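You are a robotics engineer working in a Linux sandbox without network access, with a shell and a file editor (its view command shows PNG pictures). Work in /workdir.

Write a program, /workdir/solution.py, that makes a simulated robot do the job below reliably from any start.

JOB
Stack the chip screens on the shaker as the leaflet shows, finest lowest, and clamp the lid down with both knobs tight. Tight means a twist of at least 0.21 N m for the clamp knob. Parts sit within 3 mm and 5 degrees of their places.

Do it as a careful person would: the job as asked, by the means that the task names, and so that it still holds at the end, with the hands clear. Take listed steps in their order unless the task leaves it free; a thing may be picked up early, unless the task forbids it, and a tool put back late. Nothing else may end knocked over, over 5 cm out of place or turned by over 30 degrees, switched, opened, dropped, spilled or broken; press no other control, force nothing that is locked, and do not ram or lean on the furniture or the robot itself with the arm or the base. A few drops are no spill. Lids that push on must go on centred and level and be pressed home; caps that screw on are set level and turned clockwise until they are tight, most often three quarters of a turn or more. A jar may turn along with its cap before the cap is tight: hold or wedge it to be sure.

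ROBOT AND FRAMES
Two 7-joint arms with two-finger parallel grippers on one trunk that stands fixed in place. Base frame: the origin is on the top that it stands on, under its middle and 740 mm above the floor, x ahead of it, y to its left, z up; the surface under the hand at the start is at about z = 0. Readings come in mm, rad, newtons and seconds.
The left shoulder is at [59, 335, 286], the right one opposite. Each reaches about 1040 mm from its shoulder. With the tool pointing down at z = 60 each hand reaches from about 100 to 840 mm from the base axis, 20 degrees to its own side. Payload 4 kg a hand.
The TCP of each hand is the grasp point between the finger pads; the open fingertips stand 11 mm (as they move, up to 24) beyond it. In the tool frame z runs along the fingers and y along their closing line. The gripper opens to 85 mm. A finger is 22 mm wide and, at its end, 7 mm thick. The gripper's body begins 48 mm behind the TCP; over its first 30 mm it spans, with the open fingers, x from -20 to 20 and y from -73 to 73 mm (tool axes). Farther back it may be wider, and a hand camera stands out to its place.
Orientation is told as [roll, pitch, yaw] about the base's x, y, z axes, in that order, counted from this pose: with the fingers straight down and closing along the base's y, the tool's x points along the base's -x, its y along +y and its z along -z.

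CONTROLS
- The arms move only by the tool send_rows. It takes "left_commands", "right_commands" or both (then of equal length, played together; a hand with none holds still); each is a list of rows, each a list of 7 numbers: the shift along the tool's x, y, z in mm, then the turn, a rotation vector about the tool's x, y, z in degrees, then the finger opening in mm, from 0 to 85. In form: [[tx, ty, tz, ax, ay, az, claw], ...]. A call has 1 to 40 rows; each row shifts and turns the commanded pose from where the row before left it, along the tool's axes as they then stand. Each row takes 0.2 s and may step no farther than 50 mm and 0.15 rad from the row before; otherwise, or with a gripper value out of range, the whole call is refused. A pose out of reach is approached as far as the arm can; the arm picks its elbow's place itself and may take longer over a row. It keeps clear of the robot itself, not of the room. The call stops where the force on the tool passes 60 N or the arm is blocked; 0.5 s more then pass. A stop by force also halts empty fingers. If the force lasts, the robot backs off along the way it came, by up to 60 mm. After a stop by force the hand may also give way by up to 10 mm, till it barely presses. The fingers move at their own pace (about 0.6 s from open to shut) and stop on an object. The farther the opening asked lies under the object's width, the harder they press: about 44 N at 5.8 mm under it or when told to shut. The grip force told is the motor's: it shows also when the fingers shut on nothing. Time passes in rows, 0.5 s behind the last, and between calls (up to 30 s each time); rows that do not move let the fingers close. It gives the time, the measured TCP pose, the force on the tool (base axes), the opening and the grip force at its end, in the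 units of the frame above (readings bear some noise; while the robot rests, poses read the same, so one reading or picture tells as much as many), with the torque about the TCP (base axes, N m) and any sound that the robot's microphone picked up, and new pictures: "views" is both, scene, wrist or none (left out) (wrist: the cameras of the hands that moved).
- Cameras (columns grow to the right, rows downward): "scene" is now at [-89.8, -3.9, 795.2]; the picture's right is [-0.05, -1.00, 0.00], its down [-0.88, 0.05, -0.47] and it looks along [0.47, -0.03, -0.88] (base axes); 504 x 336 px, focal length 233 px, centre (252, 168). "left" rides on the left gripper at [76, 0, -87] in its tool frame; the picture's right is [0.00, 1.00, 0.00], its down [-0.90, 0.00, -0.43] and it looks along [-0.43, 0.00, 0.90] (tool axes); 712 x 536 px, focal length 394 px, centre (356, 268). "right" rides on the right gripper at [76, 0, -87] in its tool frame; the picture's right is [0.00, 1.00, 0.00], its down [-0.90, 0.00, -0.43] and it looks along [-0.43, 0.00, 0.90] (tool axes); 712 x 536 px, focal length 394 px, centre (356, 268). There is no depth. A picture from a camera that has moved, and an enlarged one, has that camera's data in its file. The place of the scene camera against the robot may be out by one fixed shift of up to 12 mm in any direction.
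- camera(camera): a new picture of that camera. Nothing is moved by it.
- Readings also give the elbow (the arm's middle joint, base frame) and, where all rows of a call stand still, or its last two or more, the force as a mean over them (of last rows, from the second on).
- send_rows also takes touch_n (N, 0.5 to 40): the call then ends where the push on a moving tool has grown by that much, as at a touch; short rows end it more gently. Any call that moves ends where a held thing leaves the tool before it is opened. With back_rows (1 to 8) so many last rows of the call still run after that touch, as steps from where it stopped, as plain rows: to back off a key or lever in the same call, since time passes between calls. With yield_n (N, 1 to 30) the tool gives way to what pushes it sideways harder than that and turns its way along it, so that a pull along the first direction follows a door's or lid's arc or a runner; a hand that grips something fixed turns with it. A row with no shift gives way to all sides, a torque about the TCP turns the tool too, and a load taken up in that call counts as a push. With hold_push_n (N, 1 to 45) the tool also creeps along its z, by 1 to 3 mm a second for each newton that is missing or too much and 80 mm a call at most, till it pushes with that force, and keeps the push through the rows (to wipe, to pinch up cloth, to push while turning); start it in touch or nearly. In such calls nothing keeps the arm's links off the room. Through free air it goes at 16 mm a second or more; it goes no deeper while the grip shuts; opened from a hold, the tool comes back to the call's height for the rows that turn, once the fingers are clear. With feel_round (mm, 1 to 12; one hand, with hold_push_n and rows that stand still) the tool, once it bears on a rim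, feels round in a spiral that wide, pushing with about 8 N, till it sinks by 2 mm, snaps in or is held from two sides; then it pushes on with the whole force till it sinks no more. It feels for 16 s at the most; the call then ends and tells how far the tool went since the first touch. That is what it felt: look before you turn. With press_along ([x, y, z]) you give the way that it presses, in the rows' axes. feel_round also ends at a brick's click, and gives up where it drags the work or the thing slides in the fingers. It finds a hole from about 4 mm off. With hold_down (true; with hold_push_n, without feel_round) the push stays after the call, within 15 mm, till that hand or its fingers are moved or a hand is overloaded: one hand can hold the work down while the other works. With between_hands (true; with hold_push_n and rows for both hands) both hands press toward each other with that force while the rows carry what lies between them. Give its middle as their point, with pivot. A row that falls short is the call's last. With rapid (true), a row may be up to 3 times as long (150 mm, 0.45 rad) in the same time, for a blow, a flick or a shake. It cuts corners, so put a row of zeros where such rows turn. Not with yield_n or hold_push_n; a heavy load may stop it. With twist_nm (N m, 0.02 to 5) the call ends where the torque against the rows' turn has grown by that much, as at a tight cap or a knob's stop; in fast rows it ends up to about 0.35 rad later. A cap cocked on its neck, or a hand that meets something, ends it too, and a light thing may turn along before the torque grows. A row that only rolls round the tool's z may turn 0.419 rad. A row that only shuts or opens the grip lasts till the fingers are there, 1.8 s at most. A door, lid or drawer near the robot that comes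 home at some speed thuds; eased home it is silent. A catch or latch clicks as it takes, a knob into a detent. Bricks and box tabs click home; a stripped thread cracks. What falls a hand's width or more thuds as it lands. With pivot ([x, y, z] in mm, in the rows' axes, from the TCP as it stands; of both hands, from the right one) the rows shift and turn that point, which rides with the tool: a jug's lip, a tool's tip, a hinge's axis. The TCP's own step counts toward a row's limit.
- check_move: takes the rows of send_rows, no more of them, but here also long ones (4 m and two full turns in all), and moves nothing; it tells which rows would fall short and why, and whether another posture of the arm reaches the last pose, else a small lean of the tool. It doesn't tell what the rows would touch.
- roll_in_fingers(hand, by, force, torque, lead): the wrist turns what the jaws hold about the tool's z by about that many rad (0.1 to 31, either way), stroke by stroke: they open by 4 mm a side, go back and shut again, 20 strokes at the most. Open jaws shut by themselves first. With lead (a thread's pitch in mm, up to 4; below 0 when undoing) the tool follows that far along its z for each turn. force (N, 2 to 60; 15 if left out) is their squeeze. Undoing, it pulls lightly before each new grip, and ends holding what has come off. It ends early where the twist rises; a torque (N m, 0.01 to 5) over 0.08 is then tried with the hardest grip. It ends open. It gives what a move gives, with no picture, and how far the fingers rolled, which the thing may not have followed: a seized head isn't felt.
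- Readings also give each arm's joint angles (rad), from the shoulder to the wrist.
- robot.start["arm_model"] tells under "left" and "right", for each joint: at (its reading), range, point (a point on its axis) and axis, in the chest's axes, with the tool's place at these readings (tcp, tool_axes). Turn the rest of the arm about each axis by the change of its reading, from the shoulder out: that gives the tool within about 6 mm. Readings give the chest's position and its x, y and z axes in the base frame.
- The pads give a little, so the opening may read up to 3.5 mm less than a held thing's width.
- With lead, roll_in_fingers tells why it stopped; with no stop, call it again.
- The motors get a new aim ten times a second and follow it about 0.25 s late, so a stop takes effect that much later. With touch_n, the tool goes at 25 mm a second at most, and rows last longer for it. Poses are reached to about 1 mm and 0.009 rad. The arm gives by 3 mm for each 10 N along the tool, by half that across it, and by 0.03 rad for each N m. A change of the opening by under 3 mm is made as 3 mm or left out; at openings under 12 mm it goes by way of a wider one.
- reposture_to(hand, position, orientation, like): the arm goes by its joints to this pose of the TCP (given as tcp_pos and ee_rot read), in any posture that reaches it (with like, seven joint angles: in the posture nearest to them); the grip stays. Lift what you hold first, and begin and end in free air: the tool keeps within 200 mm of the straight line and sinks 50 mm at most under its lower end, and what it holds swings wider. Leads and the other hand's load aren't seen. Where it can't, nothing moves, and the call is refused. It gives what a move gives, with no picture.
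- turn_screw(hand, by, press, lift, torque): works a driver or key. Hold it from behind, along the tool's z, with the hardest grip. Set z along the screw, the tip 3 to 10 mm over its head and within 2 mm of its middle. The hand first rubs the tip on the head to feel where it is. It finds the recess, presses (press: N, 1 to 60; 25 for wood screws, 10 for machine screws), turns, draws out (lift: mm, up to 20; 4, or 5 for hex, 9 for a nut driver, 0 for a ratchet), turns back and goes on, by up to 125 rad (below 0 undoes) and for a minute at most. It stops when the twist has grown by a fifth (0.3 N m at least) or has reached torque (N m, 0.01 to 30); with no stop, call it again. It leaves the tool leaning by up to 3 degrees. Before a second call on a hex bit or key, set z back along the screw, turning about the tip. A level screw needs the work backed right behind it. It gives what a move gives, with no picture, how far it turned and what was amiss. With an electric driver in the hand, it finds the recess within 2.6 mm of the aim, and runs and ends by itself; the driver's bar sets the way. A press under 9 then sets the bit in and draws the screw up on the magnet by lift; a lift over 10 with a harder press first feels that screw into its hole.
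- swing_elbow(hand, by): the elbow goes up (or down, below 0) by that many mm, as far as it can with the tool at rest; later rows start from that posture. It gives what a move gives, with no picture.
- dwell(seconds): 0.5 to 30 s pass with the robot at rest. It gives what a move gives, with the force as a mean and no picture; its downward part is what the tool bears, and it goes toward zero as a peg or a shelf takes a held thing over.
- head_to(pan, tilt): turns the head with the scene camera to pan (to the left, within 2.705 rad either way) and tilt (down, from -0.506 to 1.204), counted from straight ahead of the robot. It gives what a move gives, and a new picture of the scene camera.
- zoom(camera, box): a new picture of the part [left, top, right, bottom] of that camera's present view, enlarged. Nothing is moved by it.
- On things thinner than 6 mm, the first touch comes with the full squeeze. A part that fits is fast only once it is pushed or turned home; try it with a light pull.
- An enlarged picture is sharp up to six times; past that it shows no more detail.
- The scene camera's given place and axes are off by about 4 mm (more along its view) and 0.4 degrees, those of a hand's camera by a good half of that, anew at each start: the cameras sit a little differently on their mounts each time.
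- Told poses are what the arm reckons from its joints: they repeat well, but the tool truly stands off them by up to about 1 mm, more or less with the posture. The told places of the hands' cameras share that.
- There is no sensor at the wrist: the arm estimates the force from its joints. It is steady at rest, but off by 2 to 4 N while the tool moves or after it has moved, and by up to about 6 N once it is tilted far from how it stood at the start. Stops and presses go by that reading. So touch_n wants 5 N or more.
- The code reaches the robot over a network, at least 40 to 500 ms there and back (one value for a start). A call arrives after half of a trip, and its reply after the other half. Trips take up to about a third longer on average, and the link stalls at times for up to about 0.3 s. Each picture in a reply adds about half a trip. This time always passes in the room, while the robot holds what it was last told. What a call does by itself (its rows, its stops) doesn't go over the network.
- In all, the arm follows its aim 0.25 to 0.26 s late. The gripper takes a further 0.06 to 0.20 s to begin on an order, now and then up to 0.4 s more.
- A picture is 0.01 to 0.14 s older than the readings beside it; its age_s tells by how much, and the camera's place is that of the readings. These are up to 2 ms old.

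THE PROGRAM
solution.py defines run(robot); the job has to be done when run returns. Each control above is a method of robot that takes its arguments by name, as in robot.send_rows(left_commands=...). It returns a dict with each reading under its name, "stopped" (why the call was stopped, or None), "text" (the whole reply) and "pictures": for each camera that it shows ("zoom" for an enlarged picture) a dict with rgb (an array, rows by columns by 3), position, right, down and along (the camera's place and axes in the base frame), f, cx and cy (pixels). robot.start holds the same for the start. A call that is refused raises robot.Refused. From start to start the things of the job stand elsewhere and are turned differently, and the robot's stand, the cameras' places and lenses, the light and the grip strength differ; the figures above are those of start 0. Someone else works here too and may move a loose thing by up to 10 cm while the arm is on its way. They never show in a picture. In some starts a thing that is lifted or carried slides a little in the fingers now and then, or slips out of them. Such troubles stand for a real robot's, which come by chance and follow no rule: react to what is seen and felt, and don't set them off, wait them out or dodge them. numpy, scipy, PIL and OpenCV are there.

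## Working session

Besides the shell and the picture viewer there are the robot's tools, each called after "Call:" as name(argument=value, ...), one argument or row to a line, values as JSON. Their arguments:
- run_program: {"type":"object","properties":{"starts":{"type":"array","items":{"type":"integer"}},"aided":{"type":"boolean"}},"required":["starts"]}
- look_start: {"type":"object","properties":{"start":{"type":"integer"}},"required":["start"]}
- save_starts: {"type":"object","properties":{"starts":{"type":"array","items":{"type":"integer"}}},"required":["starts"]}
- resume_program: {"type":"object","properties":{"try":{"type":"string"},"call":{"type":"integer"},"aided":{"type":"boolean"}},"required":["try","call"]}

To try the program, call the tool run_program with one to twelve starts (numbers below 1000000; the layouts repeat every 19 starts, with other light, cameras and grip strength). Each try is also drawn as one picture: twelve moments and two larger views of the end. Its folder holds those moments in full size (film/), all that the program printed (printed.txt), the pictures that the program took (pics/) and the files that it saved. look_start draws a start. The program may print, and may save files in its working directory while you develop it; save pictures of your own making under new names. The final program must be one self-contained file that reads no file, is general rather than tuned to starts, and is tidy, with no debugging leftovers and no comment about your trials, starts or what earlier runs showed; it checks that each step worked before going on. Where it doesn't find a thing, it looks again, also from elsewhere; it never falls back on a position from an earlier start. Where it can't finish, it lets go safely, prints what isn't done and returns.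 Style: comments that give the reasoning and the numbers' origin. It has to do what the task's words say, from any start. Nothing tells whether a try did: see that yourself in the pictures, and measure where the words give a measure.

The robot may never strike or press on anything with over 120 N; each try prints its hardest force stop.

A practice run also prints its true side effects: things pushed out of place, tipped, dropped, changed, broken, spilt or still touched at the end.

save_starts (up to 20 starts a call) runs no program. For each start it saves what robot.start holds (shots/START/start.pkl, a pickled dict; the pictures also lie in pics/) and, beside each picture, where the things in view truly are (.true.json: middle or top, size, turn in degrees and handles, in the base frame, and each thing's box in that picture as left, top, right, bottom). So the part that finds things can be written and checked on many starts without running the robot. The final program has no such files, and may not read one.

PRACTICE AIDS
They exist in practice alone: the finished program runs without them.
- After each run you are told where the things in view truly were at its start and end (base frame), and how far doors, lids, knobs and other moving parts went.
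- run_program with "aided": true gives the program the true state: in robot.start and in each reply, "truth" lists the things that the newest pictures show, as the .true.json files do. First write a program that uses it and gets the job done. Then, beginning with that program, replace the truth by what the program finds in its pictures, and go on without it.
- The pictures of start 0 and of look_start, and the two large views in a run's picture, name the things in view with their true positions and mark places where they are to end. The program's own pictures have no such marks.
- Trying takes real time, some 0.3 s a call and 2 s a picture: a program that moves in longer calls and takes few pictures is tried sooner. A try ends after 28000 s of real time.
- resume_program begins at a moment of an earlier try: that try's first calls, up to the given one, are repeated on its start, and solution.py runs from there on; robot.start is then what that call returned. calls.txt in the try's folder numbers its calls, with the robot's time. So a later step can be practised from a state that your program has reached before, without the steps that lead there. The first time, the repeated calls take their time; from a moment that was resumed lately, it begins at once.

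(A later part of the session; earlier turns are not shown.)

```bash
cd /workdir; cat src/3_arms.py src/4_world.py
```

```text
# ---------------------------------------------------------------- the arms

class Chain:
    """An arm's joints, and the postures that its controller puts them in."""

    def __init__(self, start, side):
        model = start["arm_model"][side]
        chest = told_pose(start["chest position"], start["chest axes"])
        self.at = np.array(model["at"])
        self.limits = np.array(model["range"]) + (0.05, -0.05)
        self.limits[3, 0] = 0.3   # a nearly straight elbow moves wildly
        self.points = carried(chest, model["point"])
        axes = np.array(model["axis"]) @ chest[:3, :3].T
        self.axes = axes / np.linalg.norm(axes, axis=1, keepdims=True)
        self.tool = chest @ told_pose(model["tcp"], model["tool_axes"])
        self.shoulder = self.points[1]
        self.upper, self.lower = np.linalg.norm(np.diff(self.points[[1, 3, 5]], axis=0), axis=1)

    def forward(self, joints):
        """The tool's pose, and a point and a direction of each joint's axis."""
        turn, shift = np.eye(3), np.zeros(3)
        points, axes = np.empty((7, 3)), np.empty((7, 3))
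        for k, angle in enumerate(joints - self.at):
            points[k], axes[k] = turn @ self.points[k] + shift, turn @ self.axes[k]
            turn = turn @ rotation(self.axes[k] * angle)
            shift = points[k] - turn @ self.points[k]
        return pose(shift, axes=turn) @ self.tool, points, axes

    def reach(self, joints, goal, moving=1.0, rounds=5):
        """The nearest joints that put the tool at the goal, or None."""
        for _ in range(rounds):
            tool, points, axes = self.forward(joints)
            # The controller weighs 300 mm like 1 rad and changes the joints least.
            miss = np.append((goal[:3, 3] - tool[:3, 3]) / 300, rotation_vector(goal @ inverse(tool)))
            if np.abs(miss).max() < 0.002:
                return joints
            slopes = np.vstack([np.cross(axes, tool[:3, 3] - points).T / 300, axes.T]) * moving
            step = slopes.T @ np.linalg.solve(slopes @ slopes.T + 1e-5 * np.eye(6), miss)
            joints = joints + step / max(1, np.abs(step).max() / 0.5)
        return None

    def allowed(self, joints):
        return joints is not None and np.all((joints > self.limits[:, 0]) & (joints < self.limits[:, 1]))

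    def upright(self, goal, swivel=0.0):
        """The joints for a pose with the elbow up and the third joint at swivel, or None."""
        wrist = carried(goal, (0, 0, -WRIST)) - self.shoulder
        cosine = (wrist @ wrist - self.upper ** 2 - self.lower ** 2) / (2 * self.upper * self.lower)
        if not -0.85 < cosine < 0.97:
            return None
        bend = math.acos(cosine)
        lift = (math.atan2(math.hypot(*wrist[:2]), wrist[2])
                - math.atan2(self.lower * math.sin(bend), self.upper + self.lower * cosine))
        swing = math.atan2(wrist[1], wrist[0]) * self.axes[0, 2]
        joints = np.array([swing, lift, 0, bend, 0, math.pi - lift - bend, 0])
        tool, _, axes = self.forward(joints)
        joints[6] = wrapped(heading(goal) - heading(tool)) * axes[6, 2]
        joints[2] = swivel
        joints = self.reach(joints, goal, moving=np.arange(7) != 2, rounds=12)
        return wrapped(joints) if joints is not None and self.allowed(wrapped(joints)) else None

    def elbow(self, joints):
        return self.forward(joints)[1][3]

    def link_spheres(self, joints):
        """The upper arm's far half and the forearm."""
        shoulder, elbow, wrist = self.forward(joints)[1][[1, 3, 5]]
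        centres = np.vstack([np.linspace((shoulder + elbow) / 2, elbow, 4), np.linspace(elbow, wrist, 6)[1:]])
        return np.column_stack([centres, np.full(len(centres), 58.0)])


class Hand:
    """One arm with its gripper and its camera."""

    def __init__(self, robot, side):
        self.robot, self.side = robot, side
        self.chain = Chain(robot.start, side)
        self.lens = Lens()
        self.opening = 85.0
        self.load = None   # the thing in the fingers
        self.grip = None   # its pose in the tool's frame
        self.taken = None  # that pose when it was taken
        self.rest = None   # where it waits while the other one works
        self.note(robot.start)

    def note(self, reply):
        turn = Rotation.from_euler("xyz", reply[self.side + "_ee_rot"]).as_matrix()
        self.now = pose(reply[self.side + "_tcp_pos"], axes=turn @ TOOL_DOWN)
        self.joints = np.array(reply[self.side + "_joint angles"])
        self.width = reply[self.side + "_gripper_width"]
        self.force = np.array(reply[self.side + "_force"])  # DEBUG

    def call(self, control, **arguments):
        try:
            reply = getattr(self.robot, control)(**arguments)
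        except self.robot.Refused as refusal:
            raise Setback(f"{control} was refused: {refusal}") from None
        self.note(reply)
        return reply

    def spheres(self, joints=None):
        """The arm's bulk, as it stands or with these joints."""
        joints = self.joints if joints is None else joints
        tool = self.chain.forward(joints)[0]
        return np.vstack([self.chain.link_spheres(joints), placed_spheres(tool, WRIST_SPHERES),
                          placed_spheres(tool, gripper_spheres(self.width))])

    def rows(self, poses):
        """Counted from the pose as read, so that errors of earlier moves do not add up."""
        rows = []
        for before, after in zip([self.now, *poses], poses):
            step = inverse(before) @ after
            rows.append([*step[:3, 3].tolist(), *np.degrees(rotation_vector(step)).tolist(), self.opening])
        return rows

    def send(self, rows, **options):
        return self.call("send_rows", **{self.side + "_commands": rows}, **options)

    def move(self, path, pace=40.0, **options):
        """Go through these poses, at so many mm a row.  Gives why it stopped, if it did."""
        while True:
            poses = in_steps([self.now, *path], pace)
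            now, path = poses[:39], poses[39:]
            # A still row at the end lets the arm come to rest before it is read.
            stopped = self.send(self.rows(now + now[-1:]), **options)["stopped"]
            if stopped or not path:
                return stopped

    def go(self, *path, pace=40.0):
        """A move through free air."""
        stopped = self.move(path, pace)
        if stopped:
            raise Setback(f"the {self.side} hand was stopped: {stopped}")
        distance, angle = mismatch(self.now, path[-1])
        if distance > 10 or angle > 0.08:
            raise Setback(f"the {self.side} hand fell {distance:.0f} mm short")

    def settle(self, goal):
        """Go to a pose and take out what the arm misses it by."""
        for _ in range(4):
            distance, angle = mismatch(self.now, goal)
            if distance < 0.3 and angle < 0.004:
                return
            self.go(goal, pace=15)

    def lower(self, goal, pace, touch):
        """Go down gently.  Gives how far above the goal a touch of so many newtons ended it."""
        stopped = self.move([goal], pace, touch_n=touch)
        if stopped and "force" not in stopped:
            raise Setback(f"the {self.side} hand was stopped: {stopped}")
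        return self.now[2, 3] - goal[2, 3]

    def set_opening(self, opening):
        self.opening = float(opening)
        self.send(self.rows([self.now] * 3))

    def screw(self, angle):
        """Turn clockwise along a rod's thread.  Gives the twist against that, read at rest.

        The rod holds the hand in place, so the pose is left as it is rather than corrected.
        """
        half = [0, 0, PITCH * angle / TURN / 2, 0, 0, math.degrees(angle) / 2, self.opening]
        reply = self.send([half] * 2 + [[0] * 6 + [self.opening]] * 2)
        if reply["stopped"]:
            raise Setback(f"the {self.side} hand was stopped: {reply['stopped']}")
        return reply[self.side + "_torque"][2]

    def spin(self, turns):
        """Run a knob along its thread with a light grip.  Gives the turns made, and why it stopped."""
        reply = self.call("roll_in_fingers", hand=self.side, by=turns * TURN, force=15, torque=0.3,
                          lead=math.copysign(PITCH, turns))
        self.opening = self.width
        return reply["fingers rolled"] / TURN, reply["stopped"]

    def can_follow(self, path):
        """The robot's own verdict, which knows its bulk better than the spheres do."""
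        rows = self.rows(in_steps([self.now, *path], 400, 1.0)[:40])
        return f"{self.side} hand would fall short" not in self.robot.check_move(**{self.side + "_commands": rows})

    def reposture(self, goal, joints):
        orientation = Rotation.from_matrix(goal[:3, :3] @ TOOL_DOWN).as_euler("xyz")
        stopped = self.call("reposture_to", hand=self.side, position=goal[:3, 3].tolist(),
                            orientation=orientation.tolist(), like=joints.tolist())["stopped"]
        if stopped:
            raise Setback(f"the {self.side} arm was stopped: {stopped}")


# ---------------------------------------------------------------- what stands where

@dataclass(eq=False)
class Thing:
    kind: Kind
    pose: np.ndarray = None      # None while it is not known
    last: np.ndarray = None      # where it was before it went missing
    scale: float = 0.0           # of the picture that gave its pose, pixels to the mm
    in_sight: bool = False       # it showed in the last picture
    state: str = "loose"         # loose, held or placed
    upset: bool = False          # it may lie on something else, or any way up
    squared: bool = False        # its pose's axes run along its wires
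    votes: np.ndarray = field(default_factory=lambda: np.zeros(4))   # see label_signs
    bad_spots: list = field(default_factory=list)   # poses not to put it down in again

    @property
    def askew(self):
        """Known not to lie flat on the table."""
        return self.pose is not None and (self.pose[2, 3] > 1 or tilt(self.pose) > 0.01)

    def lose(self, upset=False):
        self.upset |= upset or self.askew
        if self.pose is not None:
            self.last = self.pose
        self.pose, self.scale, self.state = None, 0.0, "loose"
        self.forget_label()

    def forget_label(self):
        self.squared, self.votes = False, np.zeros(4)

    @property
    def label_known(self):
        """Seen on the pose's -x, or seen not to be on any of the other three sides."""
        return self.squared and (self.votes[0] > 0 or np.all(self.votes[1:] < 0))

    def read_label(self, picture):
        turn = mesh_turn(picture, self.pose)
        if turn is not None:
            if self.squared and abs(turn) > 0.15:
                self.forget_label()
            self.pose, self.squared = self.pose @ pose(yaw=turn), True
        if self.squared:
            votes = self.votes + label_signs(picture, self.kind, self.pose)
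            quarter = int(votes.argmax())
            self.pose, self.votes = self.pose @ pose(yaw=quarter * QUARTER), np.roll(votes, -quarter)


def gap_to(solids, frame, spheres):
    """The least distance from any of the spheres to any of a body's solids."""
    local = carried(inverse(frame), spheres[:, :3])
    turned = np.column_stack([np.hypot(local[:, 0], local[:, 1]), local[:, 2]])
    least = math.inf
    for low, high in solids:
        points = local if len(low) == 3 else turned
        beyond = np.maximum(np.maximum(low - points, points - high), 0)
        least = min(least, np.min(np.sqrt(np.einsum("ij,ij->i", beyond, beyond)) - spheres[:, 3]))
    return least


class World:
    """All that has been seen: the shaker, the leaflet, the parts and the table's extent."""

    def __init__(self):
        self.shaker, self.leaflet = Thing(SHAKER), Thing(LEAFLET)
        self.things = [Thing(kind) for kind in KINDS for _ in range(kind.count)]
        self.leaflet_score = 0.0
        self.table = np.zeros(MAP_SHAPE, np.uint8)   # 1 where it has been seen, bare or under a part
        # The hands start out in free air over this stretch; beyond it there may be walls.
        self.far, self.right, self.left = 560.0, -520.0, 520.0

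    def loose(self, kind):
        return [thing for thing in self.things if thing.kind is kind and thing.state == "loose"]

    def standing(self):
        return [thing for thing in (self.shaker, self.leaflet, *self.things)
                if thing.pose is not None and thing.state != "held"]

    def take_in(self, picture):
        self.table |= picture.from_above(picture.colour("table") * picture.clear, 0) > 0.5
        if self.shaker.pose is None:
            self.shaker.pose = next((fit.pose for fit in detect(picture, SHAKER) if fit.in_view > 0.9), None)
        if self.shaker.pose is not None:
            self.follow_leaflet(picture)
            self.measure_table()
        for kind in KINDS:
            for thing in self.loose(kind):
                thing.in_sight = False
                if thing.pose is not None:
                    self.follow(thing, picture)
            missing = [thing for thing in self.loose(kind) if thing.pose is None]
            for fit in detect(picture, kind) if missing else ():
                if missing and self.vacant(kind, fit.pose):
                    thing = missing.pop()
                    thing.pose, thing.scale, thing.in_sight = fit.pose, fit.scale * fit.in_view ** 2, True
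        for thing in self.things:
            if thing.state == "loose" and thing.in_sight:
                cells = (carried(thing.pose, thing.kind.outline * 1.2)[:, :2] - MAP_ORIGIN) / CELL
                cv2.fillConvexPoly(self.table, cv2.convexHull(cells[:, ::-1].astype(np.int32)), 1)
                if thing.kind.labelled:
                    thing.read_label(picture)

    def follow(self, thing, picture):
        """Measure a thing anew where it should be, or find that it is gone from there."""
        outline = carried(thing.pose, thing.kind.outline)
        if picture.on(picture.clear, outline).mean() < 0.5:
            return
        if thing.askew:   # one picture can only confirm what several gave
            fit = fit_outline([picture], thing.kind, thing.pose, (3, 3, picture.doubt, 0.02, 0.02, 0.02), reach=5)
            thing.in_sight = fit.support > 0.45
            return
        fit = fit_lying(picture, thing.kind, thing.pose)
        if believable(picture, thing.kind, fit):
            # From afar, a camera that is not calibrated may be out by 12 mm.
            thing.in_sight, moved = True, apart(fit.pose, thing.pose) > 13
            if moved:
                thing.forget_label()
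            if moved or fit.scale * fit.in_view ** 2 > 0.6 * thing.scale:
                thing.pose, thing.scale = fit.pose, fit.scale * fit.in_view ** 2
            return
        inset = 1 - 2 / np.abs(thing.kind.outline).max(0).clip(6)
        within = carried(thing.pose, thing.kind.outline * (*inset[:2], 1))
        if picture.on(picture.colour("table") * picture.clear, within).mean() > 0.45:
            thing.lose()

    def locate(self, thing, pictures, place):
        """Find an upset part in pictures from several sides: on the table, a thing, or its place."""
        kind = thing.kind
        floors = (0, 20, DECK, place[2, 3] - 14, place[2, 3] + 4)
        guesses = [guess for picture in pictures for floor in floors
                   for guess in rough_poses(picture, kind, floor, 0.25)]
        where = fit_fallen(pictures, kind, [place, *guesses], lambda guess: self.possible(thing, guess))
        if where is None:
            return False
        if where[2, 3] < 5 and tilt(where) < 0.12 / (1 + kind.radius / 30):
            where = pose((*where[:2, 3], 0), heading(where))
        thing.forget_label()
        thing.pose, thing.scale = where, 0.0
        for picture in pictures if kind.labelled else ():
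            thing.read_label(picture)
        return True

    def hints(self, thing, picture):
        """Places where a part's colour shows but no known thing stands."""
        return [guess for guess in rough_poses(picture, thing.kind, 0, 0.4)
                if self.possible(thing, guess) and self.seen_share(guess[:2, 3], 120) > 0.3]

    def possible(self, thing, where):
        """A part may rest on others, but its upper half's core is not inside them, nor in the table."""
        core = thing.kind.outline * (0.7, 0.7, 0.5) + (0, 0, thing.kind.height / 2)
        spheres = placed_spheres(where, np.column_stack([core, np.full(len(core), 0.1)]))
        return carried(where, thing.kind.outline)[:, 2].min() > -5 and self.clearance(spheres, thing) > 0

    def neighbours(self, thing):
        """The loose parts within a finger's room of one, nearest first."""
        spheres = placed_spheres(thing.pose, np.pad(thing.kind.outline, ((0, 0), (0, 1))))
        gaps = {other: gap_to(other.kind.solids, other.pose, spheres) for other in self.things
                if other is not thing and other.state == "loose" and other.pose is not None}
        return sorted((other for other in gaps if gaps[other] < 60), key=gaps.get)

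    def follow_leaflet(self, picture):
        """Keep the best fit; only those that show a side edge tell where the sheet ends."""
        fits = [] if self.leaflet.pose is None else [fit_lying(picture, LEAFLET, self.leaflet.pose)]
        if self.leaflet_score < 0.35:
            fits += detect(picture, LEAFLET)
        for fit in fits:
            score = fit.support ** 2 * fit.in_view
            if score > self.leaflet_score and apart(fit.pose, self.shaker.pose) < 450:
                self.leaflet.pose, self.leaflet_score = fit.pose, score

    def measure_table(self):
        """There is no wall over table that has been seen, nor short of the easel's back."""
        rows = slice(*(int((x - MAP_ORIGIN[0]) / CELL) for x in (150, 500)))
        seen = MAP_ORIGIN[1] + CELL * np.flatnonzero(self.table[rows].mean(0) > 0.35)
        self.right, self.left = seen.min(initial=self.right), seen.max(initial=self.left)
        if self.leaflet.pose is not None:
            self.far = self.leaflet.pose[0, 3] + EASEL_DEPTH + 10

    def vacant(self, kind, where):
        """Whether a part could lie there, clear of everything else."""
        points = np.vstack([kind.outline, kind.outline * (0.5, 0.5, 1), [(0, 0, kind.height)]])
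        spheres = placed_spheres(where, np.column_stack([points, np.full(len(points), 3.5)]))
        return where[0, 3] > 0 and self.clearance(spheres) > -3

    def seen_share(self, point, radius=250):
        """How much round a point has been seen to be table."""
        cells = np.vstack([circle(r, 0)[:, :2] for r in np.linspace(0, radius, 12)]) + point[:2]
        rows, columns = ((cells - MAP_ORIGIN) / CELL).clip(0, np.array(MAP_SHAPE) - 1).astype(int).T
        return self.table[rows, columns].mean()

    def clearance(self, spheres, skip=None):
        """The least distance from the spheres to the things, the walls and the robot's stand."""
        x, y, z, radius = spheres.T
        least = np.min([self.far - x, self.left - y, y - self.right] - radius)
        bodies = [(thing.kind.solids, thing.pose, thing.kind.radius * 1.4)
                  for thing in self.standing() if thing is not skip]
        bodies += [(STAND_SOLIDS, pose(), 100)] + [(COLUMN_SOLIDS, pose((60, y, 0)), 50) for y in (-330, 330)]
        for solids, frame, reach in bodies:
            top = frame[2, 3] + max(high[-1] for _, high in solids)
            near = (np.hypot(x - frame[0, 3], y - frame[1, 3]) < reach + radius + 40) & (z < top + radius + 40)
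            if near.any():
                least = min(least, gap_to(solids, frame, spheres[near]))
        return least
```

```bash
cd /workdir; cat src/5_planner.py
```

```text
# ---------------------------------------------------------------- planning moves

HOVER = 110.0                     # from here a grasp is looked at before the hand goes in
CARRY_LEVELS = (58, 140, 262)     # of a load's underside: just over the deck, between, over the rods
TRAVEL_LEVELS = (110, 210, 310)   # of an empty hand's TCP; the last clears rods and leaflet
LEANS = (0, 0.15, 0.3, 0.45, 0.6, 0.75)   # close to its shoulder an arm only reaches in aslant


def backed(tool, by):
    return tool @ pose((0, 0, -by))


def bulk(opening, kind=None, grip=None):
    """Spheres in the tool's frame for the hand and what it holds."""
    spheres = [WRIST_SPHERES, gripper_spheres(opening)]
    if kind:
        points = carried(grip, kind.outline[::1 + len(kind.outline) // 90])
        spheres.append(np.column_stack([points, np.zeros(len(points))]))
    return np.vstack(spheres)


@functools.cache
def grasps(kind, lean):
    """Poses of the tool in a part's frame; a leaning one is raised to keep its tips as high."""
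    grasp, tip, tools = kind.grasp, fingertip(kind.grasp.width), []
    slides = grasp.slides if lean else (0,)
    for yaw, offset, slide, side in itertools.product(grasp.yaws, grasp.offsets, slides, {-lean, lean}):
        tool = (pose(yaw=math.radians(yaw)) @ tool_pose((slide, 0, 0), 0, side)
                @ pose((4 * np.sign(side), offset, 7 - tip)))
        lowest = carried(tool, [(-11, 0, tip), (11, 0, tip)])[:, 2].min()
        tools.append(raised(tool, grasp.height - tip - lowest))
    return tools


def ways(start, end, level, shoulder):
    """Paths from start to end, shortest first: up to the level, across while turning, then in.

    Some come in sideways from a point short of the end, and rise only there.  One draws
    back toward the shoulder as it rises, since an outstretched arm cannot go straight up.
    """
    first, last = (np.append(frame[:2, 3], max(level, frame[2, 3])) for frame in (start, end))
    low = min(first[2], last[2])
    tracks = [([first, last], [])]
    for distance, bearing in itertools.product((110, 165), np.radians((0, 25, -25, 60, -60, 90, -90))):
        via = np.append(last[:2] - distance * np.array([math.cos(bearing), math.sin(bearing)]), low)
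        inward = [np.append(via[:2], last[2]), last]
        tracks += [([first, via], inward), ([first, np.array([via[0], first[1], low]), via], inward)]
    tracks.sort(key=lambda track: np.linalg.norm(np.diff(track[0] + track[1], axis=0)[:, :2], axis=1).sum())
    tracks.append(([first + 0.2 * (shoulder - first) * (1, 1, 0), last], []))
    short = wrapped(heading(end) - heading(start))
    for turn in (short, short - math.copysign(TURN, short)):
        tipping = rotation_vector(start[:3, :3].T @ rotation([0, 0, -turn]) @ end[:3, :3])
        for across, inward in tracks:
            # Three poses to a leg keep each turn under half a circle.
            legs = [np.linspace(a, b, 4)[1:] for a, b in zip(across, across[1:])]
            points = np.vstack([across[0], *legs])
            covered = np.cumsum(np.append(0, np.linalg.norm(np.diff(points, axis=0), axis=1) + 0.01))
            axes = [rotation([0, 0, turn * share]) @ start[:3, :3] @ rotation(tipping * share)
                    for share in covered / covered[-1]]
            yield [start, *(pose(point, axes=turned) for point, turned in zip(points, axes)),
                   *(pose(point, axes=end[:3, :3]) for point in inward), end]


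@dataclass
class Plan:
    hand: Hand
    start: np.ndarray   # the part's pose at the start
    grasp: np.ndarray   # the tool's pose in the part's frame
    goal: np.ndarray    # the part's pose at the end


class Planner:
    """Checks an arm's moves against the world, with the other arm at rest."""

    def __init__(self, world, left, right):
        self.world, self.left, self.right = world, left, right
        self.other = {}    # for each hand, the other arm's bulk
        self.barred = []   # poses of the tool in which a grasp has failed
        self.choose_rests()

    def choose_rests(self):
        """A hand rests drawn back, high, and as far out as the table is known to go."""
        for hand, other, edge in ((self.left, self.right, self.world.left),
                                  (self.right, self.left, self.world.right)):
            outward = math.copysign(1, edge)
            hand.rest = tool_pose((250, outward * min(abs(edge) - 130, 600), 440), -QUARTER * outward)
            self.other[other] = hand.spheres(hand.chain.upright(hand.rest))

    # ---- room for the hand and the arm

    def gap(self, hand, spheres, skip=None):
        """The least distance from the spheres to anything else; 25 mm less to the other arm."""
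        if np.min(spheres[:, 2] - spheres[:, 3]) < 0:
            return -1.0
        other = self.other[hand]
        near = spheres[np.abs(spheres[:, 1] - other[:, 1].mean()) < 330]
        between = cdist(near[:, :3], other[:, :3]) - near[:, 3:] - other[:, 3] - 25
        return min(self.world.clearance(spheres, skip), between.min(initial=math.inf))

    def room(self, hand, path, spheres, skip=None):
        """The least gap round the hand along a path."""
        poses = [path[0]] + in_steps(path, 12)
        return self.gap(hand, np.vstack([placed_spheres(frame, spheres) for frame in poses]), skip)

    def posture(self, hand, tool):
        """Joints for a pose, with the elbow up or as little aside as the trunk asks; or None."""
        for swivel in (0, 0.25, -0.25, 0.5, -0.5):
            joints = hand.chain.upright(tool, swivel)
            if joints is None and swivel == 0:
                break
            if joints is not None and self.gap(hand, hand.chain.link_spheres(joints)) > 25:
                return joints
        return None

    def postures(self, hand, joints, path):
        """The joints at the end of a path, or None if the arm cannot follow it freely."""
        links = []
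        for frame in in_steps(path, 40):
            joints = hand.chain.reach(joints, frame)
            if not hand.chain.allowed(joints):
                return None
            links.append(hand.chain.link_spheres(joints))
        return joints if self.gap(hand, np.vstack(links)) > 10 else None

    # ---- paths

    def route(self, hand, joints, start, end, spheres, levels, ending, skip=None):
        """A free path at the lowest level that has one, or None.

        ending tells whether the joints that a path ends in will do.
        """
        margin = min(12, *(self.room(hand, [frame], spheres, skip) - 1 for frame in (start, end)))
        for level in levels:
            paths = ways(start, end, level, hand.chain.shoulder)
            if skip is None:   # an empty hand may have to leave a corner the way that it came in
                paths = itertools.chain(paths, (path[::-1] for path in ways(end, start, level, hand.chain.shoulder)))
            for path in paths:
                if self.room(hand, path, spheres, skip) >= margin:
                    last = self.postures(hand, joints, path)
                    if last is not None and ending(last):
                        return path
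        return None

    def empty_route(self, hand, joints, start, end, spheres, like=None):
        """A path for an empty hand, or None.  With like, the elbow ends as in those joints."""
        def ending(last):
            return like is None or math.dist(hand.chain.elbow(last), hand.chain.elbow(like)) < 90

        return self.route(hand, joints, start, end, spheres, TRAVEL_LEVELS, ending)

    def staging(self, hand, near, swivel=0.0):
        """A high pose toward this one in which the tool is free to spin round, and its joints."""
        shoulder = hand.chain.shoulder[:2]
        line = near[:2, 3] - shoulder
        x, y = shoulder + line * np.clip(np.linalg.norm(line), 300, 480) / np.linalg.norm(line)
        y = np.clip(y, self.world.right + 130, self.world.left - 130)
        for turn in (0, 0.4, -0.4):
            stage = tool_pose((max(x, 220), y, 370), heading(near) + turn)
            joints = hand.chain.upright(stage, swivel)
            if joints is not None:
                return stage, joints
        raise Setback(f"the {hand.side} arm has no room to turn")

    def way_up(self, hand, spheres):
        """A path for an empty hand to where it can spin round.  There always is a last resort."""
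        above = self.staging(hand, hand.now)[0]
        path = self.empty_route(hand, hand.joints, hand.now, above, spheres)
        # Close to the trunk the spheres may forbid what the robot itself allows.
        roomy = (way for level in TRAVEL_LEVELS for way in ways(hand.now, above, level, hand.chain.shoulder)
                 if self.room(hand, way, spheres) > 5 and hand.can_follow(way[1:]))
        return path or next(roomy, [hand.now, at_height(hand.now, above[2, 3])])

    @staticmethod
    def headroom(goal):
        """How far above its goal a part is free of what it goes into or onto."""
        if goal[2, 3] < DECK / 2:
            return CARRY_LEVELS[0]
        return SKIRT + 14 if goal[2, 3] < BAR_Z - 15 else max(ROD_TOP + 12 - goal[2, 3], 0)

    def carry_route(self, hand, joints, start, thing, grip, goal, levels=CARRY_LEVELS):
        """A path for a held part to just over its goal, as low as can be: it may slip."""
        tool = goal @ inverse(grip)
        end = raised(tool, self.headroom(goal))

        def ending(last):
            return self.postures(hand, last, [end, tool]) is not None

        return self.route(hand, joints, start, end, bulk(thing.kind.grasp.width, thing.kind, grip),
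                          np.add(levels, tool[2, 3] - goal[2, 3]), ending, thing)

    def whole_route(self, thing, plan, joints, levels=CARRY_LEVELS):
        """A plan's path from hovering over the part in these joints to its goal, or None."""
        tool = plan.start @ plan.grasp
        path = [backed(tool, HOVER), tool, raised(tool, CARRY_LEVELS[0])]
        joints = self.postures(plan.hand, joints, path)
        if joints is None:
            return None
        carry = self.carry_route(plan.hand, joints, path[-1], thing, inverse(plan.grasp), plan.goal, levels)
        return carry and [tool, *carry, plan.goal @ plan.grasp]

    # ---- grasps and places

    def stance(self, hand, tool, opening, back, skip, least_room=4):
        """A score for going straight in to a tool pose from so far back, or None."""
        path = [backed(tool, back), tool]
        joints = self.posture(hand, tool)
        if joints is None or self.posture(hand, path[0]) is None:
            return None
        room = self.room(hand, path, bulk(opening), skip)
        if room < least_room:
            return None
        # Room round the hand counts most, then room in the wrist's and the elbow's ranges.
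        return min(room, 20) - 6 * max(abs(joints[6]) - 1.8, 0) - 20 * max(joints[3] - 2.2, 0)

    def takes(self, hand, thing, where, lean, back, known):
        """The scores, by their numbers, of the grasps that work with the thing at this pose."""
        scores = {}
        for number, grasp in enumerate(grasps(thing.kind, lean)):
            tool = where @ grasp
            key = (back, *np.round(np.append(tool[:3, 3], tool[:3, :3] * 20)))
            if key not in known:
                known[key] = self.stance(hand, tool, thing.kind.grasp.opening, back, thing)
            if known[key] is not None:
                scores[number] = known[key]
        return scores

    def shut_in_later(self, thing):
        """Whether the stack, by the time that a part is due, would leave no steep grasp 8 mm of room."""
        later = copy.copy(self)
        world = later.world = copy.copy(self.world)
        world.things = [Thing(kind, world.shaker.pose @ pose((0, y, z)))
                        for kind, y, z in PLACES[:self.world.things.index(thing)]]
        return apart(thing.pose, world.shaker.pose) < 220 and not any(
            later.stance(hand, thing.pose @ grasp, thing.kind.grasp.opening, HOVER, thing, 8) is not None
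            for lean in LEANS[:3] for hand in (self.right, self.left) for grasp in grasps(thing.kind, lean))

    def transfer(self, hand, thing, start, lean, goals):
        """The best way for a hand to bring a thing to one of the goals (rank, pose), or None."""
        tools, known, options = grasps(thing.kind, lean), {}, []
        takes = {number: score for number, score in self.takes(hand, thing, start, lean, HOVER, known).items()
                 if not any(alike(start @ tools[number], other, 25, 0.3) for other in self.barred)}
        for rank, goal in goals if takes else ():
            turn = abs(wrapped(heading(goal) - heading(start)))
            options += [(takes[number] + score + rank - 2 * turn, Plan(hand, start, tools[number], goal))
                        for number, score in self.takes(hand, thing, goal, lean, 40, known).items()
                        if number in takes]
        plans = [plan for _, plan in sorted(options, key=lambda option: -option[0])]
        # Neighbours in the list are much alike, so a few are tried from all over its better half.
        for level, plan in itertools.product(CARRY_LEVELS, plans[::1 + len(plans) // 16][:8]):
            if self.whole_route(thing, plan, self.posture(hand, backed(start @ plan.grasp, HOVER)), [level]):
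                return plan
        return None

    def free_spots(self, thing, near):
        """Bare places within the right hand's reach: roomy, well in reach and near a pose first."""
        radius, spots = thing.kind.radius, []
        for x, y in itertools.product(range(130, 620, 20), range(-800, 480, 20)):
            reach, spot = math.dist((x, y), self.right.chain.shoulder[:2]), pose((x, y, 0))
            if 290 < reach < 740 and self.world.seen_share(spot[:2, 3], radius + 10) > 0.95:
                room = self.world.clearance(np.array([(x, y, 0, radius)]), thing)
                if room > 12:
                    awkward = max(abs(reach - 500) - 130, 0)
                    spots.append((min(room, 50) - apart(spot, near) / 8 - awkward / 3, spot))
        found = []
        for _, spot in sorted(spots, key=lambda spot: -spot[0]):
            if all(apart(spot, other) > 55 for other in found):
                found.append(spot)
        return found

    def layings(self, thing):
        """For each free spot, best first, the poses that a thing may be put down in there."""
        for spot in self.free_spots(thing, thing.pose):
            goals = [pose(spot[:3, 3], heading(thing.pose) + turn) for turn in np.radians((0, 60, -60, 120, -120))]
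            yield [goal for goal in goals if not any(alike(goal, bad, 50, 0.6) for bad in thing.bad_spots)]

    def way_down(self, hand):
        """A path for a held part to just over a free spot, or None."""
        thing = hand.load
        for goal in itertools.chain(*self.layings(thing)):
            if self.stance(hand, goal @ inverse(hand.grip), thing.kind.grasp.opening, 40, thing) is not None:
                path = self.carry_route(hand, hand.joints, hand.now, thing, hand.grip, goal)
                if path and hand.can_follow(path[1:]):
                    return path
        return None

    def stopovers(self, thing, places):
        """Poses on the table (rank, pose) with a grasp that also suits one of the thing's places."""
        known, goals = {}, []
        useful = set().union(*(self.takes(self.right, thing, place, 0, 40, known) for _, place in places))
        for order, layings in enumerate(self.layings(thing)):
            for goal in layings:
                scores = self.takes(self.right, thing, goal, 0, HOVER, known)
                best = sorted(scores[number] for number in useful & set(scores))[-3:]
                if best and best[-1] > 2:
                    goals.append((np.mean(best) + len(best) - 2 * order, goal))
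            if len(goals) > 25:
                break
        return goals

    def relay(self, thing, places):
        """A plan to put a thing where the right hand can bring it to its place from, or None."""
        goals = self.stopovers(thing, places)
        for lean, hand in itertools.product(LEANS, (self.right, self.left)):
            while plan := self.transfer(hand, thing, thing.pose, lean, goals):
                if self.transfer(self.right, thing, plan.goal, 0, places):
                    return plan
                goals = [(rank, goal) for rank, goal in goals if apart(goal, plan.goal) > 1]
        return None
```

```bash
cd /workdir; sed -n 1,330p src/6_job.py
```

```text
# ---------------------------------------------------------------- the job

ASKED = 0.21    # N m: the twist that the job calls tight
TIGHT = 0.35    # that and twice the 0.07 N m by which a mean of three readings is uncertain
PEAK = 1.8      # fingers that slip over a knob's corners twist it by so many times their mean
STROKE = math.radians(150)   # 2.5 flats: a knob that has followed looks different afterwards
EMPTY = 1.2     # fingers that read less than this hold nothing
# The holes leave some 0.7 mm round the rods, so a part that catches is tried on a 1 mm grid.
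ASIDES = [(0, 0), (0, 0), *circle(1, 0, 6)[[0, 3, 1, 4, 2, 5], :2], *circle(1.9, 0, 12)[:, :2]]


def in_place(kind, where, place):
    """Whether a part sits in its place, with a margin to the 3 mm and 5 degrees allowed."""
    rise = where[2, 3] - place[2, 3]
    turn = wrapped(heading(where) - heading(place), math.pi if kind is BAR else TURN)
    # A knob that is only set on its rod stands up to 11 mm high, and may lean a little.
    return (apart(where, place) < 2.2 and -4 < rise < (11 if kind is KNOB else 4)
            and tilt(where) < (0.12 if kind.count > 1 else 0.06)
            and (abs(turn) < 0.06 or not (kind.labelled or kind is BAR)))


class Job:
    def __init__(self, robot):
        self.robot, self.world = robot, World()
        self.left, self.right = self.hands = Hand(robot, "left"), Hand(robot, "right")
        self.planner = Planner(self.world, *self.hands)
        self.fitted = []    # the things in their places, in the order of PLACES
        self.setbacks = 0

    def place(self, kind):
        """The next free place for a part of this kind."""
        y, z = next((y, z) for other, y, z in PLACES[len(self.fitted):] if other is kind)
        return self.world.shaker.pose @ pose((0, y, z))

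    def places(self, kind):
        """That place (rank, pose) in each yaw that will do."""
        yaws = (0,) if kind.labelled else (0, 180) if kind is BAR else range(0, 360, 30)
        return [(0, self.place(kind) @ pose(yaw=math.radians(yaw))) for yaw in yaws]

    # ---- moving an empty hand

    def other(self, hand):
        return self.left if hand is self.right else self.right

    def travel(self, hand, goal, opening=85):
        """Take an empty hand to a pose, after putting the other to rest."""
        other, planner = self.other(hand), self.planner
        if goal is not hand.rest and mismatch(other.now, other.rest)[0] > 20:
            self.travel(other, other.rest)
        like = planner.posture(hand, goal)
        if like is None:
            raise Setback(f"the {hand.side} hand cannot reach there")
        spheres = np.vstack([bulk(opening), gripper_spheres(hand.opening)])
        hand.opening = float(opening)
        path = planner.empty_route(hand, hand.joints, hand.now, goal, spheres, like)
        if path is None:
            # Straight moves would wind the arm up, so it goes by its joints, over everything.
            stage, joints = planner.staging(hand, goal, like[2])
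            path = planner.empty_route(hand, joints, stage, goal, spheres)
            if path is None:
                raise Setback(f"no way for the {hand.side} hand")
            hand.move(planner.way_up(hand, spheres)[1:])
            if hand.now[2, 3] < TRAVEL_LEVELS[-1] + 10:
                raise Setback(f"the {hand.side} hand cannot rise")
            hand.reposture(stage, joints)
        hand.go(*path[1:])

    def withdraw(self, hand):
        """Back the fingers out along themselves, then lift them."""
        hand.move([backed(hand.now, 30), raised(backed(hand.now, 30), 60)], 20)

    # ---- looking

    def picture(self, hand, data=None):
        picture = Picture(data or self.robot.camera(camera=hand.side)["pictures"][hand.side], hand.lens)
        hand.lens.tint = picture.tint
        fingers = placed_spheres(hand.now, gripper_spheres(hand.width) + (0, 0, 0, 2))
        picture.hide(np.vstack([fingers, self.other(hand).spheres()]))
        return picture

    def look(self, hand, data=None):
        picture = self.picture(hand, data)
        self.world.take_in(picture)
        picture.classes.clear()
        return picture

    def can_view(self, hand, view, room):
        """With the wrist and the elbow well inside their ranges, so that the arm gets away again."""
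        joints = self.planner.posture(hand, view)
        return (joints is not None and abs(joints[6]) < 2.7 and joints[3] > 0.6
                and self.planner.gap(hand, hand.spheres(joints)) > room)

    def look_from(self, views):
        """Take a picture from the first of these tool poses that a hand gets to, in three tries each."""
        for hand in (self.right, self.left):
            for view in itertools.islice((view for view in views if self.can_view(hand, view, 20)), 3):
                try:
                    self.travel(hand, view)
                except Setback as setback:
                    print(f"Another view is needed: {setback}")
                    continue
                return self.look(hand)
        return None

    def look_at(self, point, heights, yaw):
        """Look down on a point from one of these heights over it, as near as can be toward a yaw."""
        turns = np.radians((0, 45, -45, 90, -90, 135, -135, 180))
        return self.look_from([tool_pose(np.add(point, (0, 0, height)), yaw + turn) @ pose((short * height, 0, 0))
                               for height in heights for short in (0.1, 0.4) for turn in turns])

    def sweep(self, thing):
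        """Points, heights and yaws to look from: where a thing last was, then all over from four sides."""
        if thing.last is not None:
            for height, yaw in ((260, 0), (320, QUARTER), (320, -QUARTER)):
                yield (*thing.last[:2, 3], 0), height, yaw
        for yaw, height, xs in ((-QUARTER, 380, [330]), (QUARTER, 380, [330]),
                                (0, 320, [170, 480]), (math.pi, 320, [170, 480])):
            world, done = self.world, []
            # The table's known stretch grows with each picture; its least known part comes first.
            while points := [(x, y, 0) for x in xs for y in np.arange(world.right + 130, world.left - 120, 20)
                             if all(math.dist((x, y, 0), other) > 240 for other in done)]:
                done.append(min(points, key=lambda point: world.seen_share(point)
                                + abs(point[1] - self.right.now[1, 3]) / 4000))
                yield done[-1], height, yaw

    def search(self, thing):
        """Look for a thing that lies flat; failing that, follow up patches of its colour."""
        hints = []
        for point, height, yaw in self.sweep(thing):
            picture = self.look_at(point, [height], yaw)
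            if thing.pose is not None:
                if thing.upset:
                    self.locate(thing, thing.pose)
                return
            if picture and thing.kind in KINDS:
                hints += self.world.hints(thing, picture)
        # It may have rolled away, or lie on something.  What several pictures agree on comes first.
        hints = sorted(hints, key=lambda hint: -sum(apart(hint, other) < 30 for other in hints))
        hints = [hint for k, hint in enumerate(hints) if all(apart(hint, other) > 100 for other in hints[:k])]
        for hint in hints[:5]:
            if self.locate(thing, hint):
                return

    def locate(self, thing, near):
        """Look for an upset part from three sides, first from afar, then from close by."""
        point, found = np.append(near[:2, 3], max(near[2, 3] - 130, 0)), False
        for heights in ((260, 330), (130, 200, 270)):
            pictures = [self.look_at(point, heights, yaw) for yaw in (-TURN / 3, 0, TURN / 3)]
            pictures = [picture for picture in pictures if picture is not None]
            if len(pictures) < 2 or not self.world.locate(thing, pictures, self.place(thing.kind)):
                break
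            point, found = thing.pose[:3, 3], True
            print("   located", thing.kind.name, thing.pose[:3, 3].round(1), "tilt", round(math.degrees(tilt(thing.pose)), 1), "yaw", round(math.degrees(heading(thing.pose))), len(pictures))  # DEBUG
        return found and thing.pose is not None

    def find(self, thing):
        """Make sure that a thing's pose is known."""
        if thing.upset:
            self.locate(thing, thing.last if thing.pose is None else thing.pose)
        if thing.pose is None:
            self.search(thing)
        if thing.pose is None:
            raise GiveUp(f"the {thing.kind.name} is nowhere to be seen")
        thing.upset = False

    def find_label(self, thing):
        """Look at a screen from above for its wires, then from aslant at the sides not yet seen."""
        for height, yaw in ((170, 0), (130, QUARTER), (220, -QUARTER)):
            if thing.pose is not None and not thing.squared:
                self.look_at(thing.pose[:3, 3], [height, height + 130], yaw)
        cameras = []
        while thing.pose is not None and thing.squared and not thing.label_known and len(cameras) < 6:
            unseen = [thing.pose @ pose(yaw=quarter * QUARTER) for quarter in np.flatnonzero(thing.votes == 0)]
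            views, level = [], pose(thing.pose[:3, 3], heading(thing.pose))
            for bearing, (back, height), aside in itertools.product(
                    np.arange(16) * TURN / 16, ((200, 210), (250, 300), (150, 210), (290, 400)), (0, 0.4, -0.4)):
                camera = carried(level @ pose(yaw=bearing), (-back, 0, height))
                view = tool_pose(camera, heading(level) + bearing + aside) @ pose(-CAMERA)
                # With a lens a tenth shorter than the hand's, to be on the safe side.
                gain = sum(shows_label(side, camera, 350) for side in unseen)
                if gain and all(math.dist(camera, other) > 90 for other in cameras):
                    views.append((3 * gain - abs(aside) - mismatch(view, self.right.now)[1] / 2, view))
            picture = self.look_from([view for _, view in sorted(views, key=lambda view: -view[0])])
            if picture is None:
                return
            cameras.append(picture.frame[:3, 3])

    def calibrate(self):
        """Circle over the shaker with the right camera; from two sides it is right over a rod."""
        hand, world, pictures = self.right, self.world, []
        for height, yaw, back in ((300, -90, 0), (450, -45, 0), (300, 0, 0), (300, 90, 0), (300, 180, 0),
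                                  (150, 0, 120)):
            view = (world.shaker.pose @ tool_pose((0, 0, height), math.radians(yaw))
                    @ pose((back + ROD_Y - CAMERA[0], 0, 0)))
            if self.can_view(hand, view, 10):
                self.travel(hand, view)
                pictures.append(self.look(hand))
        if len(pictures) < 3:
            raise Setback("too few views of the shaker")
        lens, shaker, misfit = calibrate(pictures, world.shaker.pose)
        print("calibrated", lens.mount[:3, 3].round(2), (1000 * rotation_vector(lens.mount)).round(1), 1.0, shaker[:2, 3].round(2), round(heading(shaker), 4), round(misfit, 2), len(pictures))  # DEBUG
        world.shaker.pose = shaker
        if misfit > 0.8:
            raise Setback("the shaker's pictures do not agree")
        lens.tint, hand.lens = hand.lens.tint, lens
        # All that was measured so far is to give way to what the better camera sees.
        for thing in world.things:
            thing.scale = 0.0
        world.leaflet_score = 0.0
        for picture in pictures:
            world.take_in(picture)
        return True

    # ---- handling a part

    @staticmethod
    def check_hold(hand):
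        """The pads give, so the opening may read up to 3.5 mm less than the part's width."""
        thing = hand.load
        thing.pose = hand.now @ hand.grip
        if hand.width < EMPTY or abs(hand.width - thing.kind.grasp.width) > 4.5:
            raise Setback(f"the grip on the {thing.kind.name} reads {hand.width} mm")

    def can_bring(self, thing, plan):
        """Check a plan from the posture that the arm has come to, or else from the planned one."""
        hand = plan.hand
        path = self.planner.whole_route(thing, plan, hand.joints)
        joints = self.planner.posture(hand, hand.now)
        if path is None and joints is not None and np.abs(joints - hand.joints).max() < 1.2:
            hand.reposture(hand.now, joints)
            path = self.planner.whole_route(thing, plan, hand.joints)
        return path is not None and hand.can_follow(path)

    def approach(self, thing, plan):
        """Bring the open fingers round a part.  Someone may move it, so it is looked at twice."""
        hand, name = plan.hand, thing.kind.name
        self.travel(hand, backed(plan.start @ plan.grasp, HOVER), thing.kind.grasp.opening)
        for back in (HOVER, 45):
            if back < HOVER:
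                hand.go(backed(thing.pose @ plan.grasp, back))
            self.look(hand)
            if back == HOVER and not thing.in_sight:
                thing.lose()
            if thing.pose is None or not alike(thing.pose, plan.start, 15, 0.25):
                raise Setback(f"the {name} is not where it was")
            tool = thing.pose @ plan.grasp
            if self.planner.room(hand, [hand.now, tool], bulk(hand.opening), thing) < 2:
                raise Setback(f"something is in the way of the {name}")
            if back == HOVER and not self.can_bring(thing, plan):
                raise Setback(f"the {hand.side} arm cannot take the {name} that way")
        hand.settle(backed(tool, 20))
        if hand.lower(tool, 4, 8) > 3:
            thing.upset = True
            raise Setback(f"the fingers met something at the {name}")

    def pick(self, thing, plan):
        hand = plan.hand
        try:
            self.approach(thing, plan)
        except Setback:
            if thing.pose is not None and apart(thing.pose, plan.start) < 15:
                self.planner.barred.append(plan.start @ plan.grasp)
            raise
        hand.load, thing.state = thing, "held"
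        hand.grip = hand.taken = inverse(hand.now) @ thing.pose
        hand.set_opening(0)
        self.check_hold(hand)
        hand.go(raised(hand.now, CARRY_LEVELS[0]), pace=15)
        self.measure_grip(hand)

    def measure_grip(self, hand):
        """Fit the held part's pose in the fingers: it may have slid, or swung between the pads."""
        self.check_hold(hand)
        thing, picture, pads = hand.load, self.picture(hand), hand.now @ pose((0, 0, 17))
        slid = fit_outline([picture], thing.kind, thing.pose, (6, 3, 6, 0.003, 0.003, 0.05), pads, 5)
        starts = [pads @ pose(axes=rotation((0, swing, 0))) @ inverse(pads) @ thing.pose
                  for swing in (0, -0.25, 0.25)]
        swung = max((fit_outline([picture], thing.kind, start, (8, 3, 10, 0.03, 0.3, 0.05), pads, 12)
                     for start in starts), key=lambda fit: fit.merit)
        # The freer fit is the less exact, so it has to be clearly the better one.
        fit = swung if swung.merit > slid.merit + 0.15 else slid
        print("   grip", thing.kind.name, hand.side[0], hand.width, "SWUNG" if fit is swung else "", *["| %s %s s%.2f v%.2f e%.2f" % (((inverse(hand.now) @ f.pose)[:3, 3] - hand.taken[:3, 3]).round(1), np.degrees(rotation_vector(inverse(hand.now) @ f.pose @ inverse(hand.taken))).round(1), f.support, f.in_view, f.error) for f in (slid, swung)])  # DEBUG
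        # What was known stands against a poor picture, and against the left camera's own error.
        if fit.support > 0.7 and not (hand is self.left and alike(fit.pose, thing.pose, 8, 0.1)):
            turn = mesh_turn(picture, fit.pose) if thing.kind.labelled else None
            thing.pose = fit.pose @ pose(yaw=turn or 0)
        hand.grip = inverse(hand.now) @ thing.pose

    def carry(self, hand, goal):
        path = self.planner.carry_route(hand, hand.joints, hand.now, hand.load, hand.grip, goal)
        if path is None or not hand.can_follow(path[1:]):
            raise Setback(f"no way to carry the {hand.load.kind.name}")
        hand.go(*path[1:], pace=30)

    def set_down(self, hand, goal):
        """Lower the held part to its goal until it touches.  Gives how far above the goal that was."""
        thing, name, on_table = hand.load, hand.load.kind.name, goal[2, 3] < DECK / 2
        # What catches stays 8 mm or more too high.  A knob meets its thread some 7 mm early.
        play = 8 if on_table else 11 if thing.kind is KNOB else 4.5
        headroom = self.planner.headroom(goal)
        hand.settle(raised(goal @ inverse(hand.grip), headroom))
        height = 12 if on_table else headroom - 7
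        for aside in ASIDES[:2] if on_table else ASIDES:
            self.measure_grip(hand)
            tool = shifted(goal @ inverse(hand.grip), (*aside, 0))
            # On the table it does no harm if the fingertips touch first.
            room = self.planner.room(hand, [hand.now, raised(tool, 6 * on_table)], bulk(hand.width), thing)
            # A knob is to be turned about the tool's axis.
            moved = inverse(hand.taken) @ hand.grip
            if room < 0 or (thing.kind is KNOB and not on_table and (apart(moved, pose()) > 3.5 or tilt(moved) > 0.06)):
                raise Setback(f"the {name} has moved too far in the fingers")
            hand.settle(raised(tool, height))
            early = hand.lower(raised(tool, -8), 1.5, 6) - 8
            print("   set down", name, np.round(aside, 1), round(early, 1), (hand.now[:2, 3] - tool[:2, 3]).round(1), hand.force)  # DEBUG
            self.check_hold(hand)
            if early < play:
                return early
            height = early + 4
            hand.go(raised(hand.now, 9))
        thing.bad_spots.append(goal)
        raise Setback(f"the {name} does not go down")

    def let_go(self, hand, state):
        thing, hand.load = hand.load, None
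        thing.state, thing.scale = state, 0.0
        hand.set_opening(thing.kind.grasp.opening)
        self.withdraw(hand)
```

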